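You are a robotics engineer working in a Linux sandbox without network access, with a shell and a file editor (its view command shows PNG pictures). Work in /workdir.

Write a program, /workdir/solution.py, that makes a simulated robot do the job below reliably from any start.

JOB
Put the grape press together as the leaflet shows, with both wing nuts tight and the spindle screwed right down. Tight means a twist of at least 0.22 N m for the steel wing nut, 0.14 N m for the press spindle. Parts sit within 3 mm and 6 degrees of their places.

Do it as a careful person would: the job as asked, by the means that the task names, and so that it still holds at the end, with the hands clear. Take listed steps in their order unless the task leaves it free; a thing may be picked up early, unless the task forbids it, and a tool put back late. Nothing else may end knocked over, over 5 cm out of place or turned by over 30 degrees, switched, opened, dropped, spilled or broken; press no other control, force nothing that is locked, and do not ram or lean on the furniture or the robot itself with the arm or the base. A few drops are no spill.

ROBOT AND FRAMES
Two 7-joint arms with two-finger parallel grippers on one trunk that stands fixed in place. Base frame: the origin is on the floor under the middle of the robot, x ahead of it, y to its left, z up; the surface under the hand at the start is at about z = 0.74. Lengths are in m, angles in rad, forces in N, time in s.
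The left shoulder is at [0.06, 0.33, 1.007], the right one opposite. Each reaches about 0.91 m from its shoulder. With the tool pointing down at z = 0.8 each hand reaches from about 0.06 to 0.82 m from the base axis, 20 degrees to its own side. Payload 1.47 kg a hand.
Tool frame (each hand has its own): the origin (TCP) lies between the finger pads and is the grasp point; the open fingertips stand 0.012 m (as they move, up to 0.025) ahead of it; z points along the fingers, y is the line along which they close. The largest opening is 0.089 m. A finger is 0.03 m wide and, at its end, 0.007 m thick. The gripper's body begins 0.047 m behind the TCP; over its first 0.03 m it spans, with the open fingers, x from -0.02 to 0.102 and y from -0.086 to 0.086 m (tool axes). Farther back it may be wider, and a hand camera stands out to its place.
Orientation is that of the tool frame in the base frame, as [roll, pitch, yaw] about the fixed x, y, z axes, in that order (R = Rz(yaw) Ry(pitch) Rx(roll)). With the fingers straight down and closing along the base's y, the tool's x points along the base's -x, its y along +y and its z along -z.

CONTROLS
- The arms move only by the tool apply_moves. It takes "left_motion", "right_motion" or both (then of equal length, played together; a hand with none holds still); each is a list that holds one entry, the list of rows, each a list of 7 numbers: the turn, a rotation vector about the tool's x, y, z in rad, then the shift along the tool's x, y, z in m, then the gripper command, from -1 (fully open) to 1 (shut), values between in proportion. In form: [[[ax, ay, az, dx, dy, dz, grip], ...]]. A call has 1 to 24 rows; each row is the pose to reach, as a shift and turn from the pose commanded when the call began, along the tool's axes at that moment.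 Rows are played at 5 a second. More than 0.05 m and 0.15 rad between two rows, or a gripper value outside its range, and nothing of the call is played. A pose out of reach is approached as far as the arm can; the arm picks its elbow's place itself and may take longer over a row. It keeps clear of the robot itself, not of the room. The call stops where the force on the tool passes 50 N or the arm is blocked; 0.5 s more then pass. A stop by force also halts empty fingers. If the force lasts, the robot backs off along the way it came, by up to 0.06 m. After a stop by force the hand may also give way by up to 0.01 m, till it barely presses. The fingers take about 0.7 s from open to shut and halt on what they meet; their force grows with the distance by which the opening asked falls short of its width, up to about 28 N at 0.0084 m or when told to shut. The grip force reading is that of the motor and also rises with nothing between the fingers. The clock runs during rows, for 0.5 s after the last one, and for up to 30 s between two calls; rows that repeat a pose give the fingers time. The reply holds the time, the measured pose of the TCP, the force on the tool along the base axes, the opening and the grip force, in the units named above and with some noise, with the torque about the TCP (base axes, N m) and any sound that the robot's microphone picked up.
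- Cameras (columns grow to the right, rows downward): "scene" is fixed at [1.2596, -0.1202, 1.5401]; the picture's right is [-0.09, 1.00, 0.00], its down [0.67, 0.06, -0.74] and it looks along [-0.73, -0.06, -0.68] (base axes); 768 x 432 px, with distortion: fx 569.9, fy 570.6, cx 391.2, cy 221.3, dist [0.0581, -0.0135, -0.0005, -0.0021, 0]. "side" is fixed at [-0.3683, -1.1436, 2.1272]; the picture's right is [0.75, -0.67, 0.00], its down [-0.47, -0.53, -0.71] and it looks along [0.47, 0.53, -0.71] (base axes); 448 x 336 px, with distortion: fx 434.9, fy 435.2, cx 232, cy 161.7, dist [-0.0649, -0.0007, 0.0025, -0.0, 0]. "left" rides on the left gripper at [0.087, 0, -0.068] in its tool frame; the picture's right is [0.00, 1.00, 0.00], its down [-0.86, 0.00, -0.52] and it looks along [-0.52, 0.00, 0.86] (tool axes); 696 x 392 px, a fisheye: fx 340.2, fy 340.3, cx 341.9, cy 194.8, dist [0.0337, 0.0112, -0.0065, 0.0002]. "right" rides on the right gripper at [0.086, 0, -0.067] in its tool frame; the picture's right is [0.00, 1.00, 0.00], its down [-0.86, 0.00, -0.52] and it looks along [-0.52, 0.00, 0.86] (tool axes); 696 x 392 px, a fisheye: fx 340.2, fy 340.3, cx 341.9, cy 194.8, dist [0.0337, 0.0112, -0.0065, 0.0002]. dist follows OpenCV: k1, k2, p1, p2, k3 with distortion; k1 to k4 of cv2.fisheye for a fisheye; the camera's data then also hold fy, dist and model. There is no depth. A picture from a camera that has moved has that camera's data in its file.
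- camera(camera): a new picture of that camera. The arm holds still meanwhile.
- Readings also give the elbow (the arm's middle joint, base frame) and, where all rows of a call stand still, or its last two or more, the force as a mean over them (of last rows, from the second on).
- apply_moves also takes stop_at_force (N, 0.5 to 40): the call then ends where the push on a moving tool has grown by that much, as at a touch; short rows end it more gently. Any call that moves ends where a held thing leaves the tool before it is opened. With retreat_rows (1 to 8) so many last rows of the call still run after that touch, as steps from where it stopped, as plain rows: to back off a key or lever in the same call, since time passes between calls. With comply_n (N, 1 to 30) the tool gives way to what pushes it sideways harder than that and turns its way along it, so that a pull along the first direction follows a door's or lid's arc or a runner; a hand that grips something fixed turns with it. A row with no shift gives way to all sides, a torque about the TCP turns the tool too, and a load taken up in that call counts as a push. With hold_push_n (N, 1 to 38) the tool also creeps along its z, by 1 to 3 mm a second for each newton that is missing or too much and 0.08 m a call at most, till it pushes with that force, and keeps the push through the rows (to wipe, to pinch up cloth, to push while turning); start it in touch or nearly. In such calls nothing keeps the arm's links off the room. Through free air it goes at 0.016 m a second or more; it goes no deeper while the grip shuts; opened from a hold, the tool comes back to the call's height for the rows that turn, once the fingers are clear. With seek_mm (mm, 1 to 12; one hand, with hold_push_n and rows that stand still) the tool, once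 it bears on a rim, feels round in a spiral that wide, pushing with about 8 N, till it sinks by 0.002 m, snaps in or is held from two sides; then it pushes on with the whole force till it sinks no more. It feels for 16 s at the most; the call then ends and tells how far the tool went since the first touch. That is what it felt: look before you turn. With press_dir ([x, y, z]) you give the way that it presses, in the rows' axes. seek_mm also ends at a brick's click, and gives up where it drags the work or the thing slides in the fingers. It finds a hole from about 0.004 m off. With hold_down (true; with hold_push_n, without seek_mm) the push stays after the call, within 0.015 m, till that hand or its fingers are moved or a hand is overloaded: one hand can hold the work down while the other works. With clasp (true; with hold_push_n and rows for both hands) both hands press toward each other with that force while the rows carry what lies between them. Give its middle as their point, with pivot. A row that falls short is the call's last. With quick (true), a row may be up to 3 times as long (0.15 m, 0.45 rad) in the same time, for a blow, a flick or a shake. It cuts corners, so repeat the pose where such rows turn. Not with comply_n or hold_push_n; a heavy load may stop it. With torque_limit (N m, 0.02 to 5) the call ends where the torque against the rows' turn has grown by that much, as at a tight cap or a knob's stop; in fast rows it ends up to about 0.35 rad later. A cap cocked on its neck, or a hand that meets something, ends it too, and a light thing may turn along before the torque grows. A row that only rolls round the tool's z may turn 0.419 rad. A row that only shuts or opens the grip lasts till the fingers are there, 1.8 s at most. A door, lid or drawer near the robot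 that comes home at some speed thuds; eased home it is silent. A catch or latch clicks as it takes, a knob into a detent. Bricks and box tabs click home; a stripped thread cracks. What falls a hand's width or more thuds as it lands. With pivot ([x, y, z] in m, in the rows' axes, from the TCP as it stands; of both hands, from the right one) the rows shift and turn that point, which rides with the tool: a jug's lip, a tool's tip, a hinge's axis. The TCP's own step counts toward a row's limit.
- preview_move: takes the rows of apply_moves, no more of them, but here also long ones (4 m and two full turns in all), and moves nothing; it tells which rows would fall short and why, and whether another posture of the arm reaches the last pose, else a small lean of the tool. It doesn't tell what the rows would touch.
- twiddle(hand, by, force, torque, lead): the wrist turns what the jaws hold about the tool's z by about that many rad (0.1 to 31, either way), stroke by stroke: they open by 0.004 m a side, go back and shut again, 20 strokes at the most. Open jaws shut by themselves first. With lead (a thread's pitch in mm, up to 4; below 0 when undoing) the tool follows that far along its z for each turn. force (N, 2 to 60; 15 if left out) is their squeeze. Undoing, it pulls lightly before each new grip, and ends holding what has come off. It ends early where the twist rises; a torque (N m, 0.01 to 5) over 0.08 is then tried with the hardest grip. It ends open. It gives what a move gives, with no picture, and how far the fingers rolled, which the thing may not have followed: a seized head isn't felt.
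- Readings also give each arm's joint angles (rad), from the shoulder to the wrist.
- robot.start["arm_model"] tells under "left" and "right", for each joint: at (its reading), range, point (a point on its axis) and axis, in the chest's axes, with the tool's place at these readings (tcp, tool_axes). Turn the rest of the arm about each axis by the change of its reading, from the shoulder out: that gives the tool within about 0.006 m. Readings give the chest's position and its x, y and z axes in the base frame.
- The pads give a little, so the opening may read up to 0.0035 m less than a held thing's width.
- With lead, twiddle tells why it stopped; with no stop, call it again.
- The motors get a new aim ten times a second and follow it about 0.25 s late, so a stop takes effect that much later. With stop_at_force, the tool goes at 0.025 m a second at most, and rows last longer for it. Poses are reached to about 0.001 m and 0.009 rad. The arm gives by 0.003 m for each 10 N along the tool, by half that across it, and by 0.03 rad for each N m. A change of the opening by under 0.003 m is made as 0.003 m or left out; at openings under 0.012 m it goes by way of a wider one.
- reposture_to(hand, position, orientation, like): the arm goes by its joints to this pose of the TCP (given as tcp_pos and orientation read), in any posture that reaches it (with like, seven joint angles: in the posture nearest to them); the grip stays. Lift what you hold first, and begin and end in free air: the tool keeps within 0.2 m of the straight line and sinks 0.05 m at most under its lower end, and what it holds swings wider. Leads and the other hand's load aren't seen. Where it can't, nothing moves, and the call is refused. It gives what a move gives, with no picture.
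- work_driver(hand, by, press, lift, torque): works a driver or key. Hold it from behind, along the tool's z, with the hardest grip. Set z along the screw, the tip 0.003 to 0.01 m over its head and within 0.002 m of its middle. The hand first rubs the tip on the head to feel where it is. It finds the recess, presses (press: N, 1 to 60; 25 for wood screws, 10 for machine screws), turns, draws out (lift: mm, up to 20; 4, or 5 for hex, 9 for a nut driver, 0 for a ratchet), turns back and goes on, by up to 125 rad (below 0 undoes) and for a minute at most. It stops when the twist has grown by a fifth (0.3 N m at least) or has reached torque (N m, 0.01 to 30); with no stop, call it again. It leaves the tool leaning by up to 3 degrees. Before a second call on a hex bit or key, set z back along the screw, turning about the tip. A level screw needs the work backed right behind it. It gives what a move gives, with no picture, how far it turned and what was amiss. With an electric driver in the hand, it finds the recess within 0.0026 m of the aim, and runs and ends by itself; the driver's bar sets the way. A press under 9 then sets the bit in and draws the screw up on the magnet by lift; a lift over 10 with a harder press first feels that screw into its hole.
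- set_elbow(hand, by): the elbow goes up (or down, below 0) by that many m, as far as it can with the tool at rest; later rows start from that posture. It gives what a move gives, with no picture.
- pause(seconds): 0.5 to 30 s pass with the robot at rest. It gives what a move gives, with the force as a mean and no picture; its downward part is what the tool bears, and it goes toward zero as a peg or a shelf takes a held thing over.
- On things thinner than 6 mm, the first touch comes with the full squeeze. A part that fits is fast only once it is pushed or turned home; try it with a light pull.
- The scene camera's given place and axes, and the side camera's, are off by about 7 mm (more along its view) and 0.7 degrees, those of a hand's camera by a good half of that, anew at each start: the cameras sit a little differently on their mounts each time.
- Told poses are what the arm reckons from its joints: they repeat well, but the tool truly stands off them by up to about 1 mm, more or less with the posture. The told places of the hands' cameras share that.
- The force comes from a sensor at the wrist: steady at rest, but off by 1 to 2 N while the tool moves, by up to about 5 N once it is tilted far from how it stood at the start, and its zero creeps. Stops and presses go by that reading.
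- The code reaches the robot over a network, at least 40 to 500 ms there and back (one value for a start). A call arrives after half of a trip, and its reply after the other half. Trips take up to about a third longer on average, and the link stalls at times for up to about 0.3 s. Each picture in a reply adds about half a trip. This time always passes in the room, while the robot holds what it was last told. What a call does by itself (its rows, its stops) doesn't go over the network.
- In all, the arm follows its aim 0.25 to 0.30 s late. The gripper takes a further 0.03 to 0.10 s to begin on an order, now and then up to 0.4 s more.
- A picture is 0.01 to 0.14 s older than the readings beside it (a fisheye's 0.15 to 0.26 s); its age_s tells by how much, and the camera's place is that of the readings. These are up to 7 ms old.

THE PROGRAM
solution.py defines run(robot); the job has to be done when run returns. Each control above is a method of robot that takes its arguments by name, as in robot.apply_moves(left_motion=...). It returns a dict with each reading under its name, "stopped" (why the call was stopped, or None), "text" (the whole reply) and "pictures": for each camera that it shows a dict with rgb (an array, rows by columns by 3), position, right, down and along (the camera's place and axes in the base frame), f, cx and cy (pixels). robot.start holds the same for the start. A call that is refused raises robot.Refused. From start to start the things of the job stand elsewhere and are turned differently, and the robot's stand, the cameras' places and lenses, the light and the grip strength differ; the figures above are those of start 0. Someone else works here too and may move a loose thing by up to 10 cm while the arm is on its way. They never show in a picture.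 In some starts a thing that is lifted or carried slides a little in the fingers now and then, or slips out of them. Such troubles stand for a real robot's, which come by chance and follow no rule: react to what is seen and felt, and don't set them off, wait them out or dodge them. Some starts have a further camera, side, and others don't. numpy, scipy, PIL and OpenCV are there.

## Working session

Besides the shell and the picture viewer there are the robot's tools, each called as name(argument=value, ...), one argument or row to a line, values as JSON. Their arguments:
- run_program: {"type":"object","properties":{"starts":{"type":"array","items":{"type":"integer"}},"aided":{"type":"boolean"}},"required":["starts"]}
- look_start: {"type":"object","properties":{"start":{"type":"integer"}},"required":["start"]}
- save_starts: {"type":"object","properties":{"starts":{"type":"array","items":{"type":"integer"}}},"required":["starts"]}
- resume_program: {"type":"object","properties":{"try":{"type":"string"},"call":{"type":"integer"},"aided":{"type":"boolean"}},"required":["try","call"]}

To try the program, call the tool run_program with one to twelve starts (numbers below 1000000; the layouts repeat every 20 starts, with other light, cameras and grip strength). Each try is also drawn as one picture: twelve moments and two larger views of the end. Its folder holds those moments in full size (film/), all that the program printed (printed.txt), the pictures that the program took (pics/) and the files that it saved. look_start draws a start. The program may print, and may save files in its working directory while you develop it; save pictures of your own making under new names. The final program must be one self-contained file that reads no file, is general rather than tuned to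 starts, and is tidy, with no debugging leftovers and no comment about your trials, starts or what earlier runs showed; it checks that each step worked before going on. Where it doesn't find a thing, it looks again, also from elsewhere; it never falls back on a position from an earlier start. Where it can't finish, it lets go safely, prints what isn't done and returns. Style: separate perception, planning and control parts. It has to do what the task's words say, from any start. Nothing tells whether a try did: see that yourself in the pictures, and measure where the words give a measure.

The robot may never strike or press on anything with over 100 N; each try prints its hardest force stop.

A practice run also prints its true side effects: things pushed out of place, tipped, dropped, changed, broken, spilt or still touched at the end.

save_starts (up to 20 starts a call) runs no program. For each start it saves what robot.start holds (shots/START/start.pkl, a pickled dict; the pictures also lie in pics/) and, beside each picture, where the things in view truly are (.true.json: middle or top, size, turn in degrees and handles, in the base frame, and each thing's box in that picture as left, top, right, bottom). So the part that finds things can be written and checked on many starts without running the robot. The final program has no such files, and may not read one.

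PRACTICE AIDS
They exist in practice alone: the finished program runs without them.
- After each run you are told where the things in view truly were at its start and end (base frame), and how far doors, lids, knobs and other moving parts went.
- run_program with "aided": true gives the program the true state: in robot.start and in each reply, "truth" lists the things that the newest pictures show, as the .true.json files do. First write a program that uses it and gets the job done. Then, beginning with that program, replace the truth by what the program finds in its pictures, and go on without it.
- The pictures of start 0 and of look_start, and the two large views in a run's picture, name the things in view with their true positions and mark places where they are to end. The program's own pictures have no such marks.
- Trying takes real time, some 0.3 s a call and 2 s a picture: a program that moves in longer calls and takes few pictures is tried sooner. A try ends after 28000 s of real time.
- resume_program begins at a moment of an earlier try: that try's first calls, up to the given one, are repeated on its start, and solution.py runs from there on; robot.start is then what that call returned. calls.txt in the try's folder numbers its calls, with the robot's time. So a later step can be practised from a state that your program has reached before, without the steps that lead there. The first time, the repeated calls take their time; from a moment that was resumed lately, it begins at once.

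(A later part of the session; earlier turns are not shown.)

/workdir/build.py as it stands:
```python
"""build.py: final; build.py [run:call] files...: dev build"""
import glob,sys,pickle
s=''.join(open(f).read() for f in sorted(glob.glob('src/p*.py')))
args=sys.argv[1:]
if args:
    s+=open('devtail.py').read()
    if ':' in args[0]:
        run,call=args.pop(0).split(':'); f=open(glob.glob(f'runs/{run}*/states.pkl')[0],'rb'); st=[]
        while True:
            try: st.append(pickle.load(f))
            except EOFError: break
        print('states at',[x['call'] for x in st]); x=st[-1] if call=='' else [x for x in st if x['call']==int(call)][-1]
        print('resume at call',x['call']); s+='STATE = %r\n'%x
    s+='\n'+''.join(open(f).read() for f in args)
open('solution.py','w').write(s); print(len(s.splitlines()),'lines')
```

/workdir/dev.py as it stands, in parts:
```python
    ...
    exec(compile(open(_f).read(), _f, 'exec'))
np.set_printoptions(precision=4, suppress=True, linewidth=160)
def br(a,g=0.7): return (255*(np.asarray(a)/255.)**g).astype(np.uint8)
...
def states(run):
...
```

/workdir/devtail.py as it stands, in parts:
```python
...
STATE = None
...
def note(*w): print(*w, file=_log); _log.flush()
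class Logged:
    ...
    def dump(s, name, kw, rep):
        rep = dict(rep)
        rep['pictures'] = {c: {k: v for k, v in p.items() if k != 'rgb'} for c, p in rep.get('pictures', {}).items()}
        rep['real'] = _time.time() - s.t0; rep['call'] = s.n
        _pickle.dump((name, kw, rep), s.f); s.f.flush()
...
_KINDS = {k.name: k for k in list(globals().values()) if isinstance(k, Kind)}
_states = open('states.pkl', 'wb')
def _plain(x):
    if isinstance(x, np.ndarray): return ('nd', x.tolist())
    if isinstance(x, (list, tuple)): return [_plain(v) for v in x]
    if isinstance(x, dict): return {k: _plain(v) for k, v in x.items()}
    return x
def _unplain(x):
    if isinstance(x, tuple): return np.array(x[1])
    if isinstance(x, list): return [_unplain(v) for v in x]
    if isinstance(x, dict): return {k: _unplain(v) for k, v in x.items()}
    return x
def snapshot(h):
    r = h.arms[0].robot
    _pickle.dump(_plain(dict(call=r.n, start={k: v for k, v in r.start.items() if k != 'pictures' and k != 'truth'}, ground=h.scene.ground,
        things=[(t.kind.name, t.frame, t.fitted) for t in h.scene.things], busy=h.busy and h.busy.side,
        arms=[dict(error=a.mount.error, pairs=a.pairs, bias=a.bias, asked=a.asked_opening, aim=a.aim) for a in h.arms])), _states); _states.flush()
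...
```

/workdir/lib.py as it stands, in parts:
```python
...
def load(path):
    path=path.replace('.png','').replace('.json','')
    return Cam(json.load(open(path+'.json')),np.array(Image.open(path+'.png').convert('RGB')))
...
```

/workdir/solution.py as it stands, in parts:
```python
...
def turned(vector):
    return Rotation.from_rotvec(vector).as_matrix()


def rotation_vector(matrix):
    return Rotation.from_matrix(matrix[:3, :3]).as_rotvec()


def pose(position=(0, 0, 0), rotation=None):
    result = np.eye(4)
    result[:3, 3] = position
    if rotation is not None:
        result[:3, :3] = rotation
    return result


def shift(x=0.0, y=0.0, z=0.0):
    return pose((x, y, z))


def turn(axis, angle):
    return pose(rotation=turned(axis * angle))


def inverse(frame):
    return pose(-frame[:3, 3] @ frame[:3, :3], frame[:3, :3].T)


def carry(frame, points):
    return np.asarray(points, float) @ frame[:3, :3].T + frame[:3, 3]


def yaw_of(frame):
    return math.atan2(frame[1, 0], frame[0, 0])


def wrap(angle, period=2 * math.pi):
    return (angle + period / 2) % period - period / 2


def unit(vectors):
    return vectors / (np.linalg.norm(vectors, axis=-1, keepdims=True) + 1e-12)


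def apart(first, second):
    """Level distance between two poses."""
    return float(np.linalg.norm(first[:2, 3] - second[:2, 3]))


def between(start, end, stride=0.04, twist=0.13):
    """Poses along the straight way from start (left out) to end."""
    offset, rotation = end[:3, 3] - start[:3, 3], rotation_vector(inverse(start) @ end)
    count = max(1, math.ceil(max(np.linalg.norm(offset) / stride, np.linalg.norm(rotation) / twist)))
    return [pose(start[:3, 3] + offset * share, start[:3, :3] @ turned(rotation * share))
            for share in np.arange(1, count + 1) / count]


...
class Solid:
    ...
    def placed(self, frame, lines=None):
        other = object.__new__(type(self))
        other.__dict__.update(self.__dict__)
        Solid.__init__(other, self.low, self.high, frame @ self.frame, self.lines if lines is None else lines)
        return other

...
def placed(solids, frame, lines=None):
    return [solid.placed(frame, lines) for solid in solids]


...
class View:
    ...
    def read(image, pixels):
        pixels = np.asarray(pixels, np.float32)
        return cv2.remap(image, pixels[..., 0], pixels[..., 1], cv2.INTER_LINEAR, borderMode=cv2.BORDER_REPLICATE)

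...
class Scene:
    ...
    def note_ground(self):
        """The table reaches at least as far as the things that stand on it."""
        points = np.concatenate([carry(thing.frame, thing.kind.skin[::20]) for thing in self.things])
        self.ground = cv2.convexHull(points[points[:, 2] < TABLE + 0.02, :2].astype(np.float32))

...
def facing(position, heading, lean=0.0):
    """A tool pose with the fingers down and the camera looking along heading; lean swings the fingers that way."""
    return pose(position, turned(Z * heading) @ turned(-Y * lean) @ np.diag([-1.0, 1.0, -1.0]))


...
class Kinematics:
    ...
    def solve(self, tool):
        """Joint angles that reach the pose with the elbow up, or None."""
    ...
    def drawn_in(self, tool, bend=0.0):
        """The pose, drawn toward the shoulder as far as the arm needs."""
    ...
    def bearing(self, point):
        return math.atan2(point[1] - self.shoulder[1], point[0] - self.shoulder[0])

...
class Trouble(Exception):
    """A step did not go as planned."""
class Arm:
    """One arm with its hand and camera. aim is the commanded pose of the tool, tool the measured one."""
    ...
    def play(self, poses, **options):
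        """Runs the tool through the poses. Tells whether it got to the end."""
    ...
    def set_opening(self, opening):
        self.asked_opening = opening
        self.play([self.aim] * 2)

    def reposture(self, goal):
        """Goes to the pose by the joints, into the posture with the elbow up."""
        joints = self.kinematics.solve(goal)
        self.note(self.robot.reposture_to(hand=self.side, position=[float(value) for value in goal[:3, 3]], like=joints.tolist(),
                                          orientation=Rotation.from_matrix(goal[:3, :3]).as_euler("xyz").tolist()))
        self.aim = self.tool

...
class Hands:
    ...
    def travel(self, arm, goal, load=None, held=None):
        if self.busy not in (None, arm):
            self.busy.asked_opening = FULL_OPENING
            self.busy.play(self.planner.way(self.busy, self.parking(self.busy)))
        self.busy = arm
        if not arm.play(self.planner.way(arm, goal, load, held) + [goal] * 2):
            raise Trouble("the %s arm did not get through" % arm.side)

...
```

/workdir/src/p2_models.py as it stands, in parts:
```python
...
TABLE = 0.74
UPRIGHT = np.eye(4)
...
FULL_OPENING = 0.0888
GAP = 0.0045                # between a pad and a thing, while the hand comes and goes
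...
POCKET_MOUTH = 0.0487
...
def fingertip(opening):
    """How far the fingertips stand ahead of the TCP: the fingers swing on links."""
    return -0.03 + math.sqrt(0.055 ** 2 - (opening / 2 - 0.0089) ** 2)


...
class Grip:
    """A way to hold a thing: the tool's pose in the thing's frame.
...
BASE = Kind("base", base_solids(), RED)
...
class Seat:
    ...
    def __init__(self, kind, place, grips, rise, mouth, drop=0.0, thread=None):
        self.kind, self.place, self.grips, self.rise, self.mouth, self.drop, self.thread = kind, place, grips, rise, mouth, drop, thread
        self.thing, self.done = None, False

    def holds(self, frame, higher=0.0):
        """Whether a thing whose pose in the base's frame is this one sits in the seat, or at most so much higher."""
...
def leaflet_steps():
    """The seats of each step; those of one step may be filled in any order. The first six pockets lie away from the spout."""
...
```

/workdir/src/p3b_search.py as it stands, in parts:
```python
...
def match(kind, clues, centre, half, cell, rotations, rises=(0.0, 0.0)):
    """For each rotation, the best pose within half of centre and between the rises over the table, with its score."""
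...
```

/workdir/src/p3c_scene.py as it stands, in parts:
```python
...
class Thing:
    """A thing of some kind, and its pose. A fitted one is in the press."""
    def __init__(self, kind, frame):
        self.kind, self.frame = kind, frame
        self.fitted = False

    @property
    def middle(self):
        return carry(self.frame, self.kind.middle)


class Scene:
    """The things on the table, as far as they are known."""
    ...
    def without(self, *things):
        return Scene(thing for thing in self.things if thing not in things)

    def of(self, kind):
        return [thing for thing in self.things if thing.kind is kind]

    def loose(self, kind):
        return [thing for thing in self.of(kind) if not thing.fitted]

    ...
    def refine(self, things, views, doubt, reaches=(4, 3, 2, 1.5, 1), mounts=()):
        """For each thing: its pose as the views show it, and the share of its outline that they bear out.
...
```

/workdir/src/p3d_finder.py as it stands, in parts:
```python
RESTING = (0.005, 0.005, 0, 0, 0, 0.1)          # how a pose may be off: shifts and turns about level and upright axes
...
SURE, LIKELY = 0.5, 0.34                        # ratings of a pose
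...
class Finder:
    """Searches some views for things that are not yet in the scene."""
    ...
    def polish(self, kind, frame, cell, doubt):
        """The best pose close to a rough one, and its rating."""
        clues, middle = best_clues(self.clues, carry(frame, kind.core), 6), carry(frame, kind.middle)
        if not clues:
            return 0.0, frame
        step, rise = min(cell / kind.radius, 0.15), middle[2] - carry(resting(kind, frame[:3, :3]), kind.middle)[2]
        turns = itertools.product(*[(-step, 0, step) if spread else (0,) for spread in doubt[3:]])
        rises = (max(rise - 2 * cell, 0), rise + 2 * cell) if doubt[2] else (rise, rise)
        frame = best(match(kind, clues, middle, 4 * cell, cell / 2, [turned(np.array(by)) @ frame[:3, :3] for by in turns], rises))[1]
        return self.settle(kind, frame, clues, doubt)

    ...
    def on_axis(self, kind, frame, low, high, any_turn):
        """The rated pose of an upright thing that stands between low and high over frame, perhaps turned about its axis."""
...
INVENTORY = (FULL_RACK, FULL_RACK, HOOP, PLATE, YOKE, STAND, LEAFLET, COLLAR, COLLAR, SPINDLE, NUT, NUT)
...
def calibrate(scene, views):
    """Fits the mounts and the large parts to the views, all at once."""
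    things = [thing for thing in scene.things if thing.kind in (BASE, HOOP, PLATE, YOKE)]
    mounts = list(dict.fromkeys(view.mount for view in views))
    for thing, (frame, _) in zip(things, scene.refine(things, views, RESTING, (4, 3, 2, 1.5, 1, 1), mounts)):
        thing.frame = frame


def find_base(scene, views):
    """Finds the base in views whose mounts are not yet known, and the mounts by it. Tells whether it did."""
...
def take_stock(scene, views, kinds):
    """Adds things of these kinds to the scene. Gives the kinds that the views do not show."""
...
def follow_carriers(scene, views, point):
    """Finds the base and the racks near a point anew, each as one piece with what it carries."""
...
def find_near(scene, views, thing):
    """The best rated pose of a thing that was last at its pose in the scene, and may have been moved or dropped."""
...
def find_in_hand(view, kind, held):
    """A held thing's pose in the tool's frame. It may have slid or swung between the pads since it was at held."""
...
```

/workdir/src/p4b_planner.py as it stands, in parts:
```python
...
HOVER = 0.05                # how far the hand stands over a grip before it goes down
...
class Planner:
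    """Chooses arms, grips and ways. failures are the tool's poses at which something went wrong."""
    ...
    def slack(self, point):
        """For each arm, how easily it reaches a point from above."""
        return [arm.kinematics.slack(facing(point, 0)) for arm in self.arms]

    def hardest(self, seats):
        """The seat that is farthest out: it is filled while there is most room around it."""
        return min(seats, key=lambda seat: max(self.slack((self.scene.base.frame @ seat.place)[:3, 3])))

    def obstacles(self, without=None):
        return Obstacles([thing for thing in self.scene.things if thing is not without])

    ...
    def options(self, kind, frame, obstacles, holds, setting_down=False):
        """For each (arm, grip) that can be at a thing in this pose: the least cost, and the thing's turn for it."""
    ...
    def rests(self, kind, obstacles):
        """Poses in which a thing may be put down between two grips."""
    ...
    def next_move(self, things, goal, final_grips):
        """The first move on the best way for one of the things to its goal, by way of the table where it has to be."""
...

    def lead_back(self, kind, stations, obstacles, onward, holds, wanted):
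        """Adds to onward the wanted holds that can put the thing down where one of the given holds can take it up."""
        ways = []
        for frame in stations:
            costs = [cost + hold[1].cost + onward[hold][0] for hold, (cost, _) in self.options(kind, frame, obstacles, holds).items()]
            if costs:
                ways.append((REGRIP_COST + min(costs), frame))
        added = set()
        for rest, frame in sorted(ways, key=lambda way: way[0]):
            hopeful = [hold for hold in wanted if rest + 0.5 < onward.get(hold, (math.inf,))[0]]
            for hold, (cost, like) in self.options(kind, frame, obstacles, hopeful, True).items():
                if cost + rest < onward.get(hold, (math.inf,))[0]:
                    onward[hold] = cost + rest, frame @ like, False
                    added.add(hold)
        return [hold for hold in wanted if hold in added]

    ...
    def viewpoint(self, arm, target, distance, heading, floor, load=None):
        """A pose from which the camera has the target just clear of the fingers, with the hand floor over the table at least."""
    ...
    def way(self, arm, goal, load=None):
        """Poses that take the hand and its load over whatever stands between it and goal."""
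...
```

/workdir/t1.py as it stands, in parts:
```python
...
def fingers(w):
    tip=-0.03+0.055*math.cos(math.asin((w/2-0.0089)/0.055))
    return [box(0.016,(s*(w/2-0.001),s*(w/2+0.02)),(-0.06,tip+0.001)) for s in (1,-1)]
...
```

```bash
cd /workdir && python3 - <<'E'
import re
s=open('src/p4b_planner.py').read()
s=s.replace('''    def obstacles(self, without=None):''','''    def tipped(self, frame, grip):
        """The arm that best reaches a grip on a thing, and the thing's pose, tipped outward as little as that arm needs."""
        arm = self.arms[int(np.argmax(self.slack((frame @ grip.tool)[:3, 3])))]
        across = np.cross(turned(Z * arm.kinematics.bearing(frame[:3, 3])) @ X, Z)
        for tilt in np.arange(0, 0.121, 0.01):
            tipped = pose(frame[:3, 3], turned(across * tilt) @ frame[:3, :3])
            if arm.kinematics.slack(shift(z=0.03) @ tipped @ grip.tool) > 0.008:
                break
        return arm, tipped

    def goal(self, seat):
        """The pose in which a thing is let go over its seat."""
        frame = self.scene.base.frame @ shift(z=seat.drop) @ seat.place
        return self.tipped(frame, seat.thread.grip)[1] if seat.thread else frame

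    def winding(self, frame, grip):
        """The arm and the tool's pose for screwing a thing on, with the wrist wound back."""
        point = frame @ shift(z=grip.tool[2, 3] - fingertip(grip.width))
        arm, tipped = self.tipped(point, Grip((0, 0, 0), Y, -Z, grip.width, 0.0))
        tool = tipped @ inverse(point) @ frame @ grip.tool
        joints = arm.kinematics.solve(tool)
        if joints is None:
            return arm, None
        return arm, tool @ turn(Z, wrap(joints[6] + 0.6, math.pi) - 0.6 - joints[6])

    def obstacles(self, without=None):''')
s=s.replace('''    def lead_back(self''','''    def parking_spot(self, arm, kind, grip):
        """A pose on the table in which an arm can put down what it holds by this grip, or None."""
        obstacles = self.obstacles()
        spots = [(cost, frame @ like) for frame in self.rests(kind, obstacles)
                 for cost, like in self.options(kind, frame, obstacles, [(arm, grip)], True).values()]
        return min(spots, key=lambda spot: spot[0], default=(0, None))[1]

    def lead_back(self''')
open('src/p4b_planner.py','w').write(s)

s=open('src/p3d_finder.py').read()
s=s.replace('''        step, rise = min(cell / kind.radius, 0.15)''','''        if kind.symmetry > 4 and abs(frame[2, 2]) > 0.99:
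            doubt = (*doubt[:5], 0)
        step, rise = min(cell / kind.radius, 0.15)''')
open('src/p3d_finder.py','w').write(s)
E
cat > src/p5b_handling.py <<'E'


# ======================================================================================================================
# Control: looking, taking, carrying, setting down and screwing
# ======================================================================================================================

TOUCH = 5.0                 # the force at which a guarded move stops
CLEAR = 0.028               # how far the hand rises to come clear of a grip
STROKE_END = 1.25           # the last joint's angle at which a screwing stroke ends


class Hands:
    """Both arms, one at work at a time. Its load is not in the scene, and has its pose in the tool's frame."""

    def __init__(self, arms, scene):
        self.arms, self.scene, self.planner = arms, scene, Planner(arms, scene)
        self.arm, self.load, self.grip = arms[0], None, None

    @staticmethod
    def parking(arm):
        return facing((0.4, math.copysign(0.55, arm.kinematics.shoulder[1]), 1.08), math.pi)

    def make_ready(self):
        for arm in self.arms:
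            arm.reposture(self.parking(arm))

    def park(self):
        self.withdraw()
        self.arm.asked_opening = FULL_OPENING
        self.travel(self.parking(self.arm))

    def use(self, arm):
        if arm is not self.arm:
            self.park()
        self.arm = arm

    def over(self, tool, rise):
        return self.arm.kinematics.drawn_in(shift(z=rise) @ tool)

    def move(self, poses, **options):
        """Runs the tool through the poses, and notices a load that slips out. Tells whether it got to the end."""
        through = self.arm.play(poses, **options)
        if self.load and ("left the tool" in (self.arm.stopped or "") or self.arm.opening < 0.4 * self.grip.width):
            raise Trouble("the %s slipped out of the fingers" % self.unload().kind.name)
        return through

    def travel(self, goal):
        if not self.move(self.planner.way(self.arm, goal, self.load) + [goal] * 2):
            raise Trouble("the %s arm did not get through" % self.arm.side)
        note("    at", self.arm.joints, self.arm.reply["time"]) if abs(self.arm.joints[2]) > 0.7 else 0

    def withdraw(self):
        """Takes the empty hand up from wherever a move has left it."""
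        arm = self.arm
        if arm.asked_opening == 0:
            arm.set_opening(max(arm.opening + 2 * GAP, 0.02))
        if arm.tool[2, 3] < TABLE + 0.25:
            arm.play(between(arm.aim, self.over(arm.aim, CLEAR)), stop_at_force=3 * TOUCH)

    def look(self):
        view = self.arm.look()
        view.screens += placed(self.load.kind.solids, view.tool @ self.load.frame) if self.load else []
        return view

    def look_at(self, target, distance, heading, floor):
        self.travel(self.planner.viewpoint(self.arm, target, distance, heading, floor, self.load))
        return self.look()

    def look_around(self, target, arm=None):
        """Three views of a point from close by."""
        self.use(arm or self.arms[int(np.argmax(self.planner.slack(target)))])
        if not self.load:
            self.arm.asked_opening = FULL_OPENING
        ahead = self.arm.kinematics.bearing(target) + math.pi
        return [self.look_at(target, 0.24, ahead + math.copysign(1, self.arm.joints[6]) * -0 + swing, 0.12) for swing in (-2.1, 0, 2.1)]

    def sweep(self, offset):
        """Views of the whole table, from over the tallest thing on it."""
        views = []
        for arm, rows in zip(self.arms, ((0.42, 0.2, -0.02), (-0.54, -0.32, -0.1))):
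            self.use(arm)
            arm.asked_opening, swing = FULL_OPENING, math.copysign(math.pi / 2, arm.kinematics.shoulder[1])
            for index, (heading, x) in enumerate(((math.pi + swing, 0.56), (math.pi, 0.62), (math.pi - swing, 0.56))):
                views += [self.look_at(np.array([x, y, TABLE]) + offset, 0.39, heading, 0.28) for y in rows[::(-1) ** index]]
        return views

    def come_down(self, tool, slow):
        """Goes straight down to the pose, slowly for the last stretch. Gives how far above it a touch stopped the hand."""
        top = max(self.arm.aim[2, 3] - tool[2, 3] - 0.01, slow)
        rises = np.r_[np.arange(top, slow + 0.002, -0.01), np.linspace(slow, 0, 1 + math.ceil(slow / 0.0025)), 0]
        poses = [self.arm.aim] + [self.over(tool, rise) if rise > CLEAR else shift(z=rise) @ tool for rise in rises]
        self.move([step for start, end in zip(poses, poses[1:]) for step in between(start, end)], stop_at_force=TOUCH)
        return self.arm.tool[2, 3] - tool[2, 3]

    def pinch(self, tool, grip, name):
        """Comes down to a grip and shuts the fingers on it."""
        arm = self.arm
        gap = self.come_down(tool, 0.012)
        if gap < 0.003:
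            if arm.stopped:
                self.move([shift(z=0.0015) @ arm.aim])
            arm.set_opening(0.0)
        note("    pinch gap %.4f width %.4f" % (gap, arm.opening), arm.force)
        if gap >= 0.003 or abs(arm.opening - grip.width) > min(0.003, 0.6 * grip.width):
            self.planner.failures.append(tool)
            raise Trouble("the fingers did not get hold of the " + name)

    def take(self, move):
        """Looks at the thing from over it, grips it and lifts it clear."""
        thing, grip = move.thing, move.grip
        self.use(move.arm)
        self.arm.asked_opening = grip.opening
        self.travel(self.over(thing.frame @ move.turn @ grip.tool, HOVER))
        rating, frame = Finder(self.scene.without(thing), [self.look()]).polish(thing.kind, thing.frame, 0.002, RESTING)
        note("  take", thing.kind.name, self.arm.side, "grip", grip in thing.kind.grips and thing.kind.grips.index(grip), "cost %.1f rating %.2f" % (move.cost, rating), "moved", 1000 * (frame - thing.frame)[:3, 3], "t", self.arm.reply["time"], "call", self.arm.robot.n)
        if rating < LIKELY:
            self.planner.failures.append(thing.frame @ move.turn @ grip.tool)
            raise Trouble("the %s is not where it was" % thing.kind.name)
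        thing.frame = frame
        self.pinch(frame @ move.turn @ grip.tool, grip, thing.kind.name)
        self.scene.things.remove(thing)
        self.load, self.grip, thing.frame = thing, grip, inverse(grip.tool)
        self.move([self.over(self.arm.aim, CLEAR)])

    def unload(self):
        thing, self.load = self.load, None
        thing.frame = self.arm.tool @ thing.frame
        self.scene.things.append(thing)
        return thing

    def let_go(self):
        """Opens the fingers and draws them back: along themselves, where they come from the side."""
        arm = self.arm
        self.unload()
        arm.set_opening(self.grip.opening)
        away = [arm.aim @ shift(z=-0.04)] if arm.aim[2, 2] > -0.77 else [self.over(arm.aim, rise) for rise in (CLEAR / 2, HOVER)]
        self.move(away + away[-1:])

    def hold_over(self, goal, rise):
        """Carries the load over a pose, and sees how it sits in the fingers. Gives the view."""
        self.travel(self.over(goal @ inverse(self.load.frame), rise))
        view = self.arm.look()
        support, frame = find_in_hand(view, self.load.kind, self.load.frame)
        note("    in hand %.2f" % support, 1000 * (frame - inverse(self.grip.tool))[:3, 3], rotation_vector(frame @ self.grip.tool))
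        if support > 0.4:
            self.load.frame = frame
        view.screens += placed(self.load.kind.solids, view.tool @ self.load.frame)
        return view

    def set_down(self, goal):
        """Puts the load on the table."""
        canted = goal @ self.grip.cant if goal[2, 2] > 0.9 else goal
        self.hold_over(canted, 0.03)
        gap = self.come_down(shift(z=-0.0015) @ canted @ inverse(self.load.frame), 0.008)
        note("    set down gap %.4f" % gap, self.arm.force)
        thing = self.load
        self.let_go()
        thing.frame = goal

    def insert(self, goal, seat):
        """Puts the load into its seat, feeling for the opening where it catches."""
        arm, base = self.arm, self.scene.base
        place = inverse(base.frame) @ goal
        for _ in range(3):
            view = self.hold_over(base.frame @ place, seat.rise)
            frame, support = self.scene.refine([base], [view], (0.002, 0.002, 0.0003, 0, 0, 0.005), (3, 2, 1.5, 1))[0]
            note("    base %.2f" % support, 1000 * (frame - base.frame)[:3, 3])
            if support < 0.5 or apart(frame, base.frame) > 0.003:
                follow_carriers(self.scene, self.look_around(base.middle, arm), base.middle)
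                continue
            self.scene.move(base, shift(z=TABLE - frame[2, 3]) @ frame)
            tool = shift(z=-0.001) @ frame @ place @ inverse(self.load.frame)
            gap, seated = self.come_down(tool, seat.mouth + 0.004), max(seat.mouth / 2, 0.004)
            note("    lowered gap %.4f" % gap, arm.force)
            if seated < gap < seat.mouth + 0.005:
                self.move([arm.aim] * 2, hold_push_n=TOUCH, seek_mm=2, press_dir=(-arm.aim[2, :3]).tolist())
                arm.aim = arm.tool
                gap = self.come_down(shift(z=tool[2, 3] - arm.tool[2, 3]) @ arm.tool, min(arm.tool[2, 3] - tool[2, 3], seat.mouth))
                note("    sought gap %.4f" % gap, arm.force)
            if gap <= seated:
                return self.let_go()
            self.move([self.over(arm.aim, 0.01)])
        raise Trouble("the %s does not go into its place" % self.load.kind.name)

    def shove(self, shove):
        """Slides a thing along the table with shut fingers."""
        self.use(shove.arm)
        self.arm.asked_opening = 0.0
        self.travel(self.over(shove.start, HOVER))
        self.planner.failures.append(shove.start)
        gap = self.come_down(shove.start, 0.012)
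        note("  shove", shove.thing.kind.name, shove.way, "gap %.4f" % gap)
        if gap < 0.004:
            rise = shift(z=gap + 0.001 if self.arm.stopped else 0)
            self.move(between(self.arm.aim, rise @ shove.start) + between(rise @ shove.start, rise @ shove.end, 0.005), stop_at_force=2 * TOUCH)
            shove.thing.frame = pose(shove.way) @ shove.thing.frame
        self.move([self.over(pose(-0.006 * unit(shove.way)) @ self.arm.aim, rise) for rise in (0.002, CLEAR)])

    def screw(self, thing, seat, tool):
        """Turns a thing down its thread, half a turn at a time, till it is tight. Tells whether it got tight."""
        arm, thread = self.arm, seat.thread
        height = (inverse(self.scene.base.frame @ seat.place) @ thing.frame)[2, 3]
        for stroke in range(8 + math.ceil(2 * max(height, 0) / thread.pitch)):
            self.move([tool] * 2) if stroke else self.come_down(tool, 0.012)
            force, torque = arm.force, arm.torque
            arm.set_opening(0.0)
            if abs(arm.opening - thread.grip.width) > 0.003:
                raise Trouble("the fingers did not get hold of the " + thing.kind.name)
            angle = max(STROKE_END - arm.joints[6], 0.5)
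            rows = math.ceil(angle / (0.4 if height > 2 * thread.pitch else 0.14))
            sink = thread.pitch * angle / (2 * math.pi)
            pressed = tool @ shift(z=sink + 0.0003)
            through = self.move([pressed @ turn(Z, angle * row / rows) for row in range(rows + 1)], torque_limit=0.1)
            note("    stroke %d h %.4f w %.4f" % (stroke, height, arm.opening), arm.force - force, arm.torque - torque, "j7 %.2f" % arm.joints[6], through)
            if not through and self.tighten(thread.twist, torque):
                arm.set_opening(thread.opening)
                return True
            rolled = wrap(rotation_vector(inverse(tool) @ arm.aim)[2] - angle / 2) + angle / 2
            sink = min(thread.pitch * rolled / (2 * math.pi), max(height, 0))
            side = np.clip(0.00007 * (arm.force - force) * (1, 1, 0), -0.001, 0.001) if through and angle > 2 else np.zeros(3)
            back = math.pi if arm.joints[6] - math.pi > -2.2 else 0.0
            tool, height = pose(side - Z * sink) @ tool @ turn(Z, rolled - back), height - sink
            arm.set_opening(thread.opening)
            self.move(arm.aim @ turn(Z, -back * row / 8) for row in range(1, 9))
            arm.asked_opening = thread.grip.opening
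        return False

    def tighten(self, twist, zero):
        """Turns on in small steps till the twist is reached, or the wrist has to wind back. Tells which."""
        arm, felt = self.arm, 0.0
        while felt < twist and arm.joints[6] < STROKE_END + 0.9:
            if not self.move([arm.aim @ turn(Z, np.clip((twist - felt) / 1.5, 0.03, 0.12))] * 3):
                raise Trouble("the wrist does not turn on")
            felt = float((zero - arm.torque) @ arm.aim[:3, 2])
            note("      twist %.2f j7 %.2f w %.4f" % (felt, arm.joints[6], arm.opening))
        return felt >= twist
E
sed -i 's/ahead + math.copysign(1, self.arm.joints\[6\]) \* -0 + swing/ahead + swing/' src/p5b_handling.py
cat > src/p6_job.py <<'E'


# ======================================================================================================================
# The job
# ======================================================================================================================

ATTEMPTS = 14               # moves and recoveries that one part may take


class Job:
    """Finds the parts and fits them, step by step."""

    def __init__(self, robot):
        self.scene, self.steps, self.refused = Scene(), leaflet_steps(), robot.Refused
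        self.hands = Hands([Arm(robot, side) for side in ("left", "right")], self.scene)
        self.planner = self.hands.planner
        self.thing = None

    def survey(self):
        """Finds all things, looking again from elsewhere for those that do not show, and sets the cameras' mounts."""
        scene, hands, views, missing = self.scene, self.hands, [], INVENTORY
        hands.make_ready()
        for offset in (np.zeros(3), np.array([0.1, 0.1, 0]), np.array([-0.1, -0.1, 0])):
            views += hands.sweep(offset)
            if scene.of(BASE) or find_base(scene, views):
                missing = take_stock(scene, views, missing)
            if not missing:
                break
        if not scene.of(BASE):
            raise Trouble("the base is not to be seen")
        for arm in hands.arms[::-1]:
            views += hands.look_around(scene.base.frame[:3, 3] + Z * POCKET_MOUTH, arm)
        calibrate(scene, views)
        note("base", scene.base.frame[:3, 3], "%.4f" % yaw_of(scene.base.frame), [arm.mount.error for arm in hands.arms], "t", hands.arm.reply["time"])

    def assemble(self):
        for step in self.steps:
            while not all(seat.done for seat in step):
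                self.fill(self.planner.hardest([seat for seat in step if not seat.done]))

    def fill(self, seat):
        """Works on a seat till its part sits there, and is tight if it has a thread."""
        troubled = False
        for _ in range(ATTEMPTS):
            try:
                if troubled:
                    troubled = self.recover(seat)
                elif seat.thing:
                    self.screw(seat)
                else:
                    self.advance(seat)
            except (Trouble, self.refused) as trouble:
                note("TROUBLE", trouble, "call", self.hands.arm.robot.n)
                print("Trouble:", trouble)
                troubled = True
            if not troubled: snapshot(self)
            if seat.done:
                return
        raise Trouble("the %s could not be fitted" % seat.kind.name)

    def advance(self, seat):
        """Makes the next move that brings a part to the seat."""
        hands, things = self.hands, self.scene.loose(seat.kind)
        if not things:
            self.thing = None
            return self.search(seat.kind)
        move = self.planner.next_move(things, self.planner.goal(seat), seat.grips)
        doubtful = [thing for thing in ([move.thing] if move else things) if not thing.seen_close and (seat.thread or not move)]
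        if doubtful:
            self.thing = doubtful[0]
            return self.locate(seat)
        if not move:
            shove = self.planner.shove(things)
            if not shove:
                raise Trouble("no grip reaches the " + seat.kind.name)
            self.thing = shove.thing
            hands.shove(shove)
            return self.locate(seat)
        self.thing = move.thing
        hands.take(move)
        if not move.final:
            return hands.set_down(move.goal)
        hands.insert(move.goal, seat)
        if not self.see_seated(seat, [hands.look()], LIKELY):
            raise Trouble("the %s is not seen in its place" % seat.kind.name)

    def see_seated(self, seat, views, enough):
        """Enters the part as fitted if the views show it in the seat, or on its thread. Tells whether they do."""
        thing, base = self.thing, self.scene.base.frame
        higher = seat.thread.travel + 0.003 if seat.thread else 0.0
        finder = Finder(self.scene.without(thing), views)
        rating, frame = finder.on_axis(seat.kind, base @ seat.place, -0.002, seat.drop + seat.mouth + 0.005, bool(seat.thread))
        note("    seated? %.2f" % rating, 1000 * (inverse(base @ seat.place) @ frame)[:3, 3], rotation_vector(inverse(base @ seat.place) @ frame))
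        thing.fitted = rating > enough and seat.holds(inverse(base) @ frame, higher)
        seat.thing = thing if thing.fitted else None
        if thing.fitted:
            offset = inverse(base @ seat.place) @ frame
            thing.frame = base @ seat.place @ (shift(z=offset[2, 3]) @ turn(Z, yaw_of(offset)) if seat.thread else UPRIGHT)
            seat.done = not seat.thread or (seat.tight and seat.holds(inverse(base) @ frame))
        return thing.fitted

    def screw(self, seat):
        """Screws down the part that stands on the seat's thread, and sees that it is down."""
        hands, self.thing, seat.tight = self.hands, seat.thing, False
        for last in (False, True):
            arm, tool = self.planner.winding(seat.thing.frame, seat.thread.grip)
            if tool is None:
                raise Trouble("no arm reaches the " + seat.kind.name)
            hands.use(arm)
            arm.asked_opening = seat.thread.grip.opening
            if last:
                seat.tight = hands.screw(seat.thing, seat, tool)
                hands.move([hands.over(arm.aim, rise) for rise in (CLEAR, HOVER, HOVER, HOVER)])
            else:
                hands.travel(hands.over(tool, HOVER))
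            if not self.see_seated(seat, [hands.look()], LIKELY):
                raise Trouble("the %s is not seen on its thread" % seat.kind.name)

    def recover(self, seat):
        """Frees the hand, and finds the part that it worked on anew."""
        hands = self.hands
        if hands.load:
            spot = self.planner.parking_spot(hands.arm, hands.load.kind, hands.grip)
            if spot is not None:
                return hands.set_down(spot)
            hands.let_go()
        hands.withdraw()
        if self.thing and self.thing.kind is seat.kind and not (self.thing.fitted and self.thing is not seat.thing):
            self.locate(seat)

    def locate(self, seat):
        """Finds the part at hand from close by; if it is not near where it was, it is lost and will be searched for."""
        scene, thing, place = self.scene, self.thing, self.scene.base.frame @ seat.place
        at_seat = apart(pose(thing.middle), place) < 0.05 + seat.kind.radius
        target = np.r_[thing.middle[:2], place[2, 3] if at_seat else TABLE + 0.02]
        views = self.hands.look_around(target)
        scene.things.remove(thing)
        follow_carriers(scene, views, target)
        rating, frame = find_near(scene, views, thing)
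        note("  located", thing.kind.name, "%.2f" % rating, frame[:3, 3], "up", frame[2, :3], "was", thing.frame[:3, 3], "t", self.hands.arm.reply["time"])
        scene.things.append(thing)
        thing.frame, thing.fitted, thing.seen_close, seat.thing = frame, False, True, None
        if not (at_seat and self.see_seated(seat, views, max(rating - 0.08, LIKELY))) and rating < LIKELY:
            scene.things.remove(thing)
            self.thing = None

    def search(self, kind):
        """Looks over the whole table for a part that is lost."""
        if take_stock(self.scene, self.hands.sweep(np.zeros(3)), [kind]):
            raise Trouble("the %s is not to be seen" % kind.name)

    def finish(self):
        """Puts down what is held, takes the hands away and tells what is not done."""
        hands = self.hands
        for action in (lambda: self.recover(self.steps[0][0]) if hands.load else None, hands.park):
            try:
                action()
            except (Trouble, self.refused) as trouble:
                print("Trouble:", trouble)
        left = [seat.kind.name for step in self.steps for seat in step if not seat.done]
        print("Not done: " + ", ".join("%d x %s" % (left.count(name), name) for name in dict.fromkeys(left)) if left
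              else "The press is put together.")


def run(robot):
    robot = Logged(robot)
    job = Job(robot)
    try:
        restore(job) if STATE else job.survey()
        snapshot(job)
        job.assemble()
    except (Trouble, robot.Refused) as trouble:
        print("Giving up:", trouble)
    job.finish()
E
python3 - <<'E'
s=open('src/p3c_scene.py').read()
s=s.replace("        self.fitted = False\n","        self.fitted, self.seen_close = False, False\n")
open('src/p3c_scene.py','w').write(s)
s=open('src/p2_models.py').read()
s=s.replace("self.thing, self.done = None, False","self.thing, self.tight, self.done = None, False, False")
open('src/p2_models.py','w').write(s)
s=open('devtail.py').read()
a=s.index('def snapshot(h):')
s=s[:a]+'''def snapshot(job):
    h = job.hands; r = h.arms[0].robot; T = h.scene.things
    _pickle.dump(_plain(dict(call=r.n, start={k: v for k, v in r.start.items() if k != 'pictures' and k != 'truth'}, ground=h.scene.ground,
        things=[(t.kind.name, t.frame, t.fitted) for t in T], close=[t.seen_close for t in T], busy=h.arm.side, failures=h.planner.failures,
        seats=[[T.index(s.thing) if s.thing in T else -1, s.tight, s.done] for st in job.steps for s in st],
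        arms=[dict(error=a.mount.error, pairs=a.pairs, bias=a.bias, asked=a.asked_opening, aim=a.aim) for a in h.arms])), _states); _states.flush()
def restore(job):
    h = job.hands; S = _unplain(STATE); h.scene.things = []; h.scene.ground = S['ground'].astype(np.float32); h.planner.failures = S['failures']
    for (n, f, done), c in zip(S['things'], S['close']): t = Thing(_KINDS[n], f); t.fitted = done; t.seen_close = c; h.scene.things.append(t)
    for s, (i, s.tight, s.done) in zip([s for st in job.steps for s in st], S['seats']): s.thing = h.scene.things[i] if i >= 0 else None
    for a, d in zip(h.arms, S['arms']):
        a.mount.error, a.pairs, a.bias, a.asked_opening, a.aim = d['error'], d['pairs'], d['bias'], d['asked'], d['aim']; a.tool = pose(a.bias) @ a.reading
        if a.side == S['busy']: h.arm = a
    for a in h.arms:
        if np.linalg.norm((a.aim - a.tool)[:3, 3]) > 0.004: print('DIVERGED', a.side, (a.aim - a.tool)[:3, 3]); a.aim = a.tool
'''
s=s.replace("    if isinstance(x, dict): return {k: _plain(v) for k, v in x.items()}\n    return x","    if isinstance(x, dict): return {k: _plain(v) for k, v in x.items()}\n    return x.item() if isinstance(x, np.generic) else x")
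open('devtail.py','w').write(s)
s=open('dev.py').read()
s=s.replace("np.set_printoptions(precision=4","def note(*w): print(*w)\nnp.set_printoptions(precision=4")
open('dev.py','w').write(s)
open('build.py','w').write('''"""build.py: final; build.py dev [run:call] [files...]: dev build"""
import glob,sys,pickle,re
s=''.join(open(f).read() for f in sorted(glob.glob('src/p*.py')))
args=sys.argv[1:]
if args:
    args.pop(0); s+=open('devtail.py').read()
    if args and ':' in args[0]:
        run,call=args.pop(0).split(':'); f=open(glob.glob(f'runs/{run}*/states.pkl')[0],'rb'); st=[]
        while True:
            try: st.append(pickle.load(f))
            except EOFError: break
        print('states at',[x['call'] for x in st]); x=st[-1] if call=='' else [x for x in st if x['call']==int(call)][-1]
        print('resume at call',x['call']); s+='STATE = %r\\n'%x
    s+='\\n'+''.join(open(f).read() for f in args)
else:
    s=s.replace('restore(job) if STATE else job.survey()','job.survey()')
    s=''.join(l for l in s.splitlines(True) if not re.match(r'\\s*(note\\(|(if not troubled: )?snapshot\\(|robot = Logged)',l))
open('solution.py','w').write(s); print(len(s.splitlines()),'lines')
''')
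E
cat > t27.py <<'E'
from dev import *
for n in map(int,sys.argv[1:]):
    M,V=survey(n); sc=Scene(); t0=time.time(); ok=find_base(sc,V); print(n,ok,sc.base.frame[:3,3],yaw_of(sc.base.frame),time.time()-t0)
    print(take_stock(sc,V,INVENTORY),time.time()-t0); calibrate(sc,V); print(sc.base.frame[:3,3],[m.error for m in M.values()],time.time()-t0)
E
(python3 t27.py 0 > v/o0.txt 2>&1 &) ; python3 t27.py 1; sleep 5; cat v/o0.txt
```

```text
1 True [ 0.6737 -0.0981  0.74  ] 0.0003329839990374183 13.284609317779541
  stock rack of staves 0.52 [ 0.5729 -0.3834  0.74  ] 1.61 [-0. -0.  1.]
  stock rack of staves 0.46 [0.5812 0.1644 0.74  ] 1.59 [-0.  0.  1.]
  stock hoop 0.66 [0.7264 0.1344 0.74  ] 0.09 [-0. -0.  1.]
  stock plate 0.46 [0.704 0.34  0.74 ] 0.09 [ 0. -0.  1.]
  stock yoke 0.61 [ 0.4732 -0.019   0.74  ] 1.49 [-0.  0.  1.]
  stock stand 0.60 [ 0.6848 -0.4535  0.74  ] 1.36 [ 0. -0.  1.]
  stock leaflet 0.33 [ 0.8354 -0.0033  0.74  ] -0.02 [-0.  0.  1.]
  stock collar 0.76 [ 0.8168 -0.3062  0.74  ] 0.13 [0. 0. 1.]
  stock collar 0.72 [ 0.6937 -0.5861  0.74  ] 0.13 [ 0. -0.  1.]
  stock spindle 0.46 [ 0.7642 -0.3545  0.7454] -0.95 [0.266  0.9589 0.0984]
  stock wing nut 0.58 [ 0.8086 -0.3546  0.749 ] 0.23 [-0.  1.  0.]
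  stock wing nut 0.47 [ 0.6663 -0.2665  0.74  ] 1.97 [-0.  0.  1.]
[] 77.12716031074524
[ 0.674  -0.0987  0.74  ] [array([ 0.005 ,  0.0072,  0.0041, -0.0019, -0.0026, -0.0066]), array([-0.0054,  0.0043,  0.0017,  0.0054,  0.0078,  0.0094])] 82.2257399559021
0 True [ 0.5752 -0.2005  0.74  ] -0.0009045881554603163 12.54088830947876
  stock rack of staves 0.51 [0.4192 0.063  0.74  ] 1.65 [ 0. -0.  1.]
  stock rack of staves 0.48 [ 0.5136 -0.4366  0.74  ] 1.34 [0. 0. 1.]
  stock hoop 0.72 [0.6181 0.0585 0.74  ] 0.09 [-0. -0.  1.]
  stock plate 0.65 [0.5929 0.241  0.74  ] 0.17 [-0.  0.  1.]
  stock yoke 0.69 [ 0.3909 -0.1852  0.74  ] 1.56 [0. 0. 1.]
  stock stand 0.59 [ 0.7217 -0.5887  0.74  ] 1.39 [ 0. -0.  1.]
  stock leaflet 0.34 [ 0.7786 -0.1709  0.74  ] -0.17 [-0. -0.  1.]
  stock collar 0.74 [ 0.7675 -0.4755  0.74  ] 0.13 [ 0. -0.  1.]
  stock collar 0.66 [ 0.5701 -0.6116  0.74  ] 0.13 [-0. -0.  1.]
  stock spindle 0.47 [ 0.6856 -0.5605  0.7858] 0.04 [ 0.0008  0.9102 -0.4142]
  stock wing nut 0.53 [ 0.628  -0.4451  0.749 ] 2.39 [-0.  1.  0.]
  stock wing nut 0.53 [ 0.701  -0.3825  0.749 ] -3.06 [ 0.  1. -0.]
[] 75.6379611492157
[ 0.5753 -0.2004  0.74  ] [array([-0.0005,  0.0038, -0.0038,  0.0004,  0.0112, -0.0071]), array([-0.0013,  0.0039, -0.0105,  0.004 , -0.0044, -0.    ])] 80.71930956840515
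```

```bash
cd /workdir && python3 - <<'E'
s=open('src/p4b_planner.py').read()
a=s.index('    def tipped(self'); b=s.index('    def obstacles(self')
s=s[:a]+'''    def tipping(self, tool, pivot):
        """The arm that best reaches a pose, and the least outward tilt about a pivot that it needs for that."""
        arm = self.arms[int(np.argmax(self.slack(tool[:3, 3])))]
        across = np.cross(turned(Z * arm.kinematics.bearing(pivot)) @ X, Z)
        tilts = [pose(pivot, turned(across * angle)) @ pose(-pivot) for angle in np.arange(0, 0.121, 0.01)]
        return arm, next((tilt for tilt in tilts if arm.kinematics.slack(shift(z=0.03) @ tilt @ tool) > 0.008), tilts[-1])

    def goal(self, seat):
        """The pose in which a thing is let go over its seat."""
        frame = self.scene.base.frame @ shift(z=seat.drop) @ seat.place
        return self.tipping(frame @ seat.thread.grip.tool, frame[:3, 3])[1] @ frame if seat.thread else frame

    def winding(self, frame, grip):
        """The arm and the tool's pose for screwing on a thing, with the wrist wound back; None where it is out of reach."""
        tool = frame @ grip.tool
        arm, tilt = self.tipping(tool, carry(tool, Z * fingertip(grip.width)))
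        joints = arm.kinematics.solve(tilt @ tool)
        return arm, None if joints is None else tilt @ tool @ turn(Z, wrap(joints[6] + 0.65, math.pi) - 0.65 - joints[6])

'''+s[b:]
open('src/p4b_planner.py','w').write(s)
E
cat > dry.py <<'E'
"""dry run of the dev build with mocked perception"""
import sys,os,pickle,numpy as np,time
sys.path.insert(0,'/workdir'); os.makedirs('/tmp/dry%s'%sys.argv[1],exist_ok=True); os.chdir('/tmp/dry%s'%sys.argv[1])
import solution as S, fake
n=int(sys.argv[1]); job=None
class F(fake.Fake):
    strokes=0
    def apply_moves(s,**kw):
        r=super().apply_moves(**kw); h=[h for h in('left','right') if h+'_motion' in kw][0]; rows=np.array(kw[h+'_motion'][0])
        T=S.pose(r[h+'_tcp_pos'],S.Rotation.from_euler('xyz',r[h+'_orientation']).as_matrix()); k=[a for a in job.hands.arms if a.side==h][0].kinematics
        j=k.solve(T)
        if j is None: print('UNREACHABLE',T[:3,3])
        else: r[h+'_joint angles']=s.st[h+'_joint angles']=j.tolist()
        if rows[-1,6]>.999 and s.want: r[h+'_width']=s.st[h+'_width']=s.want
        if 'torque_limit' in kw:
            s.strokes+=1
            if s.strokes%10==0: r['stopped']='torque'; s.tw=0.1
        elif getattr(s,'tw',0) and rows[-1,6]>.999: s.tw+=.04; r[h+'_ft_torque']=[0,0,s.tw]
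        else: s.tw=0
        return r
f=F(n); f.want=0
def survey(self):
    global job; job=self; self.hands.make_ready()
    for k,fr in pickle.load(open(f'/workdir/v/scene{n}.pkl','rb')):
        k=S._KINDS[k]
        self.scene.things+=[S.Thing(S.RACK,fr)]+[S.Thing(S.STAVE,fr@s) for s in S.SLOTS] if k is S.FULL_RACK else [S.Thing(k,fr)]
    self.scene.note_ground()
    for arm in self.hands.arms[::-1]: self.hands.look_around(self.scene.base.frame[:3,3]+S.Z*.05,arm)
S.Job.survey=survey
S.Finder.__init__=lambda s,*a:None
S.Finder.polish=lambda s,k,fr,*a:(.9,fr)
S.Finder.on_axis=lambda s,k,fr,*a:(.9,fr@S.shift(z=.008 if a[2] and not any(x.tight and not x.done for st in job.steps for x in st) else 0))
S.find_in_hand=lambda v,k,h:(.9,h)
S.follow_carriers=lambda *a:None
S.find_near=lambda sc,v,t:(.9,t.frame)
S.Scene.refine=lambda s,T,*a:[(t.frame,.9) for t in T]
p=S.Hands.pinch
def pinch(s,tool,grip,name): f.want=grip.width; p(s,tool,grip,name)
S.Hands.pinch=pinch
q=S.Hands.screw
def screw(s,thing,seat,tool): f.want=seat.thread.grip.width; return q(s,thing,seat,tool)
S.Hands.screw=screw
t=time.time(); S.run(f); print('sim',f.st['time'],'cpu',time.time()-t)
E
python3 build.py dev && (python3 dry.py 0 > v/o0.txt 2>&1 &) ; python3 dry.py 1 2>&1 | tail; grep -v "in hand\|base 0\|pinch\|lowered\|seated\|stroke\|twist" /tmp/dry1/notes.txt | cut -c1-130; sleep 10; tail v/o0.txt
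```

```text
2057 lines
The press is put together.
sim 765.4999999999989 cpu 23.08135676383972
  take plate left grip 1 cost 0.6 rating 0.90 moved [0. 0. 0.] t 43.2 call 21
  take stave right grip 7 cost 2.5 rating 0.90 moved [0. 0. 0.] t 67.30000000000001 call 35
  take stave right grip 1 cost 1.5 rating 0.90 moved [0. 0. 0.] t 85.30000000000003 call 46
  take stave right grip 1 cost 1.3 rating 0.90 moved [0. 0. 0.] t 107.00000000000003 call 58
  take stave right grip 0 cost 2.3 rating 0.90 moved [0. 0. 0.] t 127.70000000000003 call 70
  take stave right grip 0 cost 0.8 rating 0.90 moved [0. 0. 0.] t 145.90000000000003 call 81
  take stave right grip 0 cost 2.0 rating 0.90 moved [0. 0. 0.] t 167.60000000000005 call 93
  take stave right grip 1 cost 1.2 rating 0.90 moved [0. 0. 0.] t 186.40000000000003 call 104
  take stave right grip 0 cost 0.9 rating 0.90 moved [0. 0. 0.] t 205.20000000000005 call 115
  take stave right grip 1 cost 1.4 rating 0.90 moved [0. 0. 0.] t 224.00000000000006 call 126
  take stave right grip 0 cost 0.8 rating 0.90 moved [0. 0. 0.] t 242.60000000000005 call 137
  take stave left grip 1 cost 1.4 rating 0.90 moved [0. 0. 0.] t 268.9000000000001 call 151
  take stave left grip 1 cost 1.6 rating 0.90 moved [0. 0. 0.] t 286.1000000000001 call 162
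  take hoop left grip 0 cost 1.5 rating 0.90 moved [0. 0. 0.] t 303.50000000000006 call 173
  take collar right grip 1 cost 0.7 rating 0.90 moved [0. 0. 0.] t 325.7 call 186
  take collar right grip 1 cost 1.0 rating 0.90 moved [0. 0. 0.] t 347.79999999999995 call 198
  take yoke right grip 0 cost 0.2 rating 0.90 moved [0. 0. 0.] t 368.2999999999999 call 210
  located wing nut 0.90 [ 0.666 -0.267  0.74 ] up [0. 0. 1.] was [ 0.666 -0.267  0.74 ] t 399.59999999999985
  take wing nut right grip 2 cost 8.0 rating 0.90 moved [0. 0. 0.] t 404.49999999999983 call 228
    set down gap -0.0000 [0. 0. 0.]
  take wing nut left grip 0 cost 0.9 rating 0.90 moved [0. 0. 0.] t 427.2999999999998 call 240
  [295] apply_moves torque 
  located wing nut 0.90 [ 0.809 -0.355  0.748] up [-0.  1.  0.] was [ 0.809 -0.355  0.748] t 524.2999999999994
  shove wing nut [-0.035 -0.035  0.   ] gap 0.0000
  located wing nut 0.90 [ 0.773 -0.391  0.748] up [-0.  1.  0.] was [ 0.773 -0.391  0.748] t 551.2999999999992
  take wing nut right grip 10 cost 10.8 rating 0.90 moved [0. 0. 0.] t 553.5999999999991 call 324
    set down gap 0.0000 [0. 0. 0.]
  take wing nut right grip 4 cost 5.6 rating 0.90 moved [0. 0. 0.] t 568.3999999999991 call 334
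    set down gap 0.0000 [0. 0. 0.]
  take wing nut right grip 0 cost 0.0 rating 0.90 moved [0. 0. 0.] t 586.199999999999 call 344
  [392] apply_moves torque 
  located spindle 0.90 [ 0.764 -0.355  0.744] up [0.21  0.972 0.11 ] was [ 0.764 -0.355  0.744] t 666.3999999999991
  take spindle right grip False cost 8.6 rating 0.90 moved [0. 0. 0.] t 670.299999999999 call 409
    set down gap 0.0000 [0. 0. 0.]
  take spindle right grip 0 cost 2.1 rating 0.90 moved [0. 0. 0.] t 684.0999999999991 call 419
  [468] apply_moves torque 
The press is put together.
sim 807.3999999999994 cpu 32.20450806617737
```

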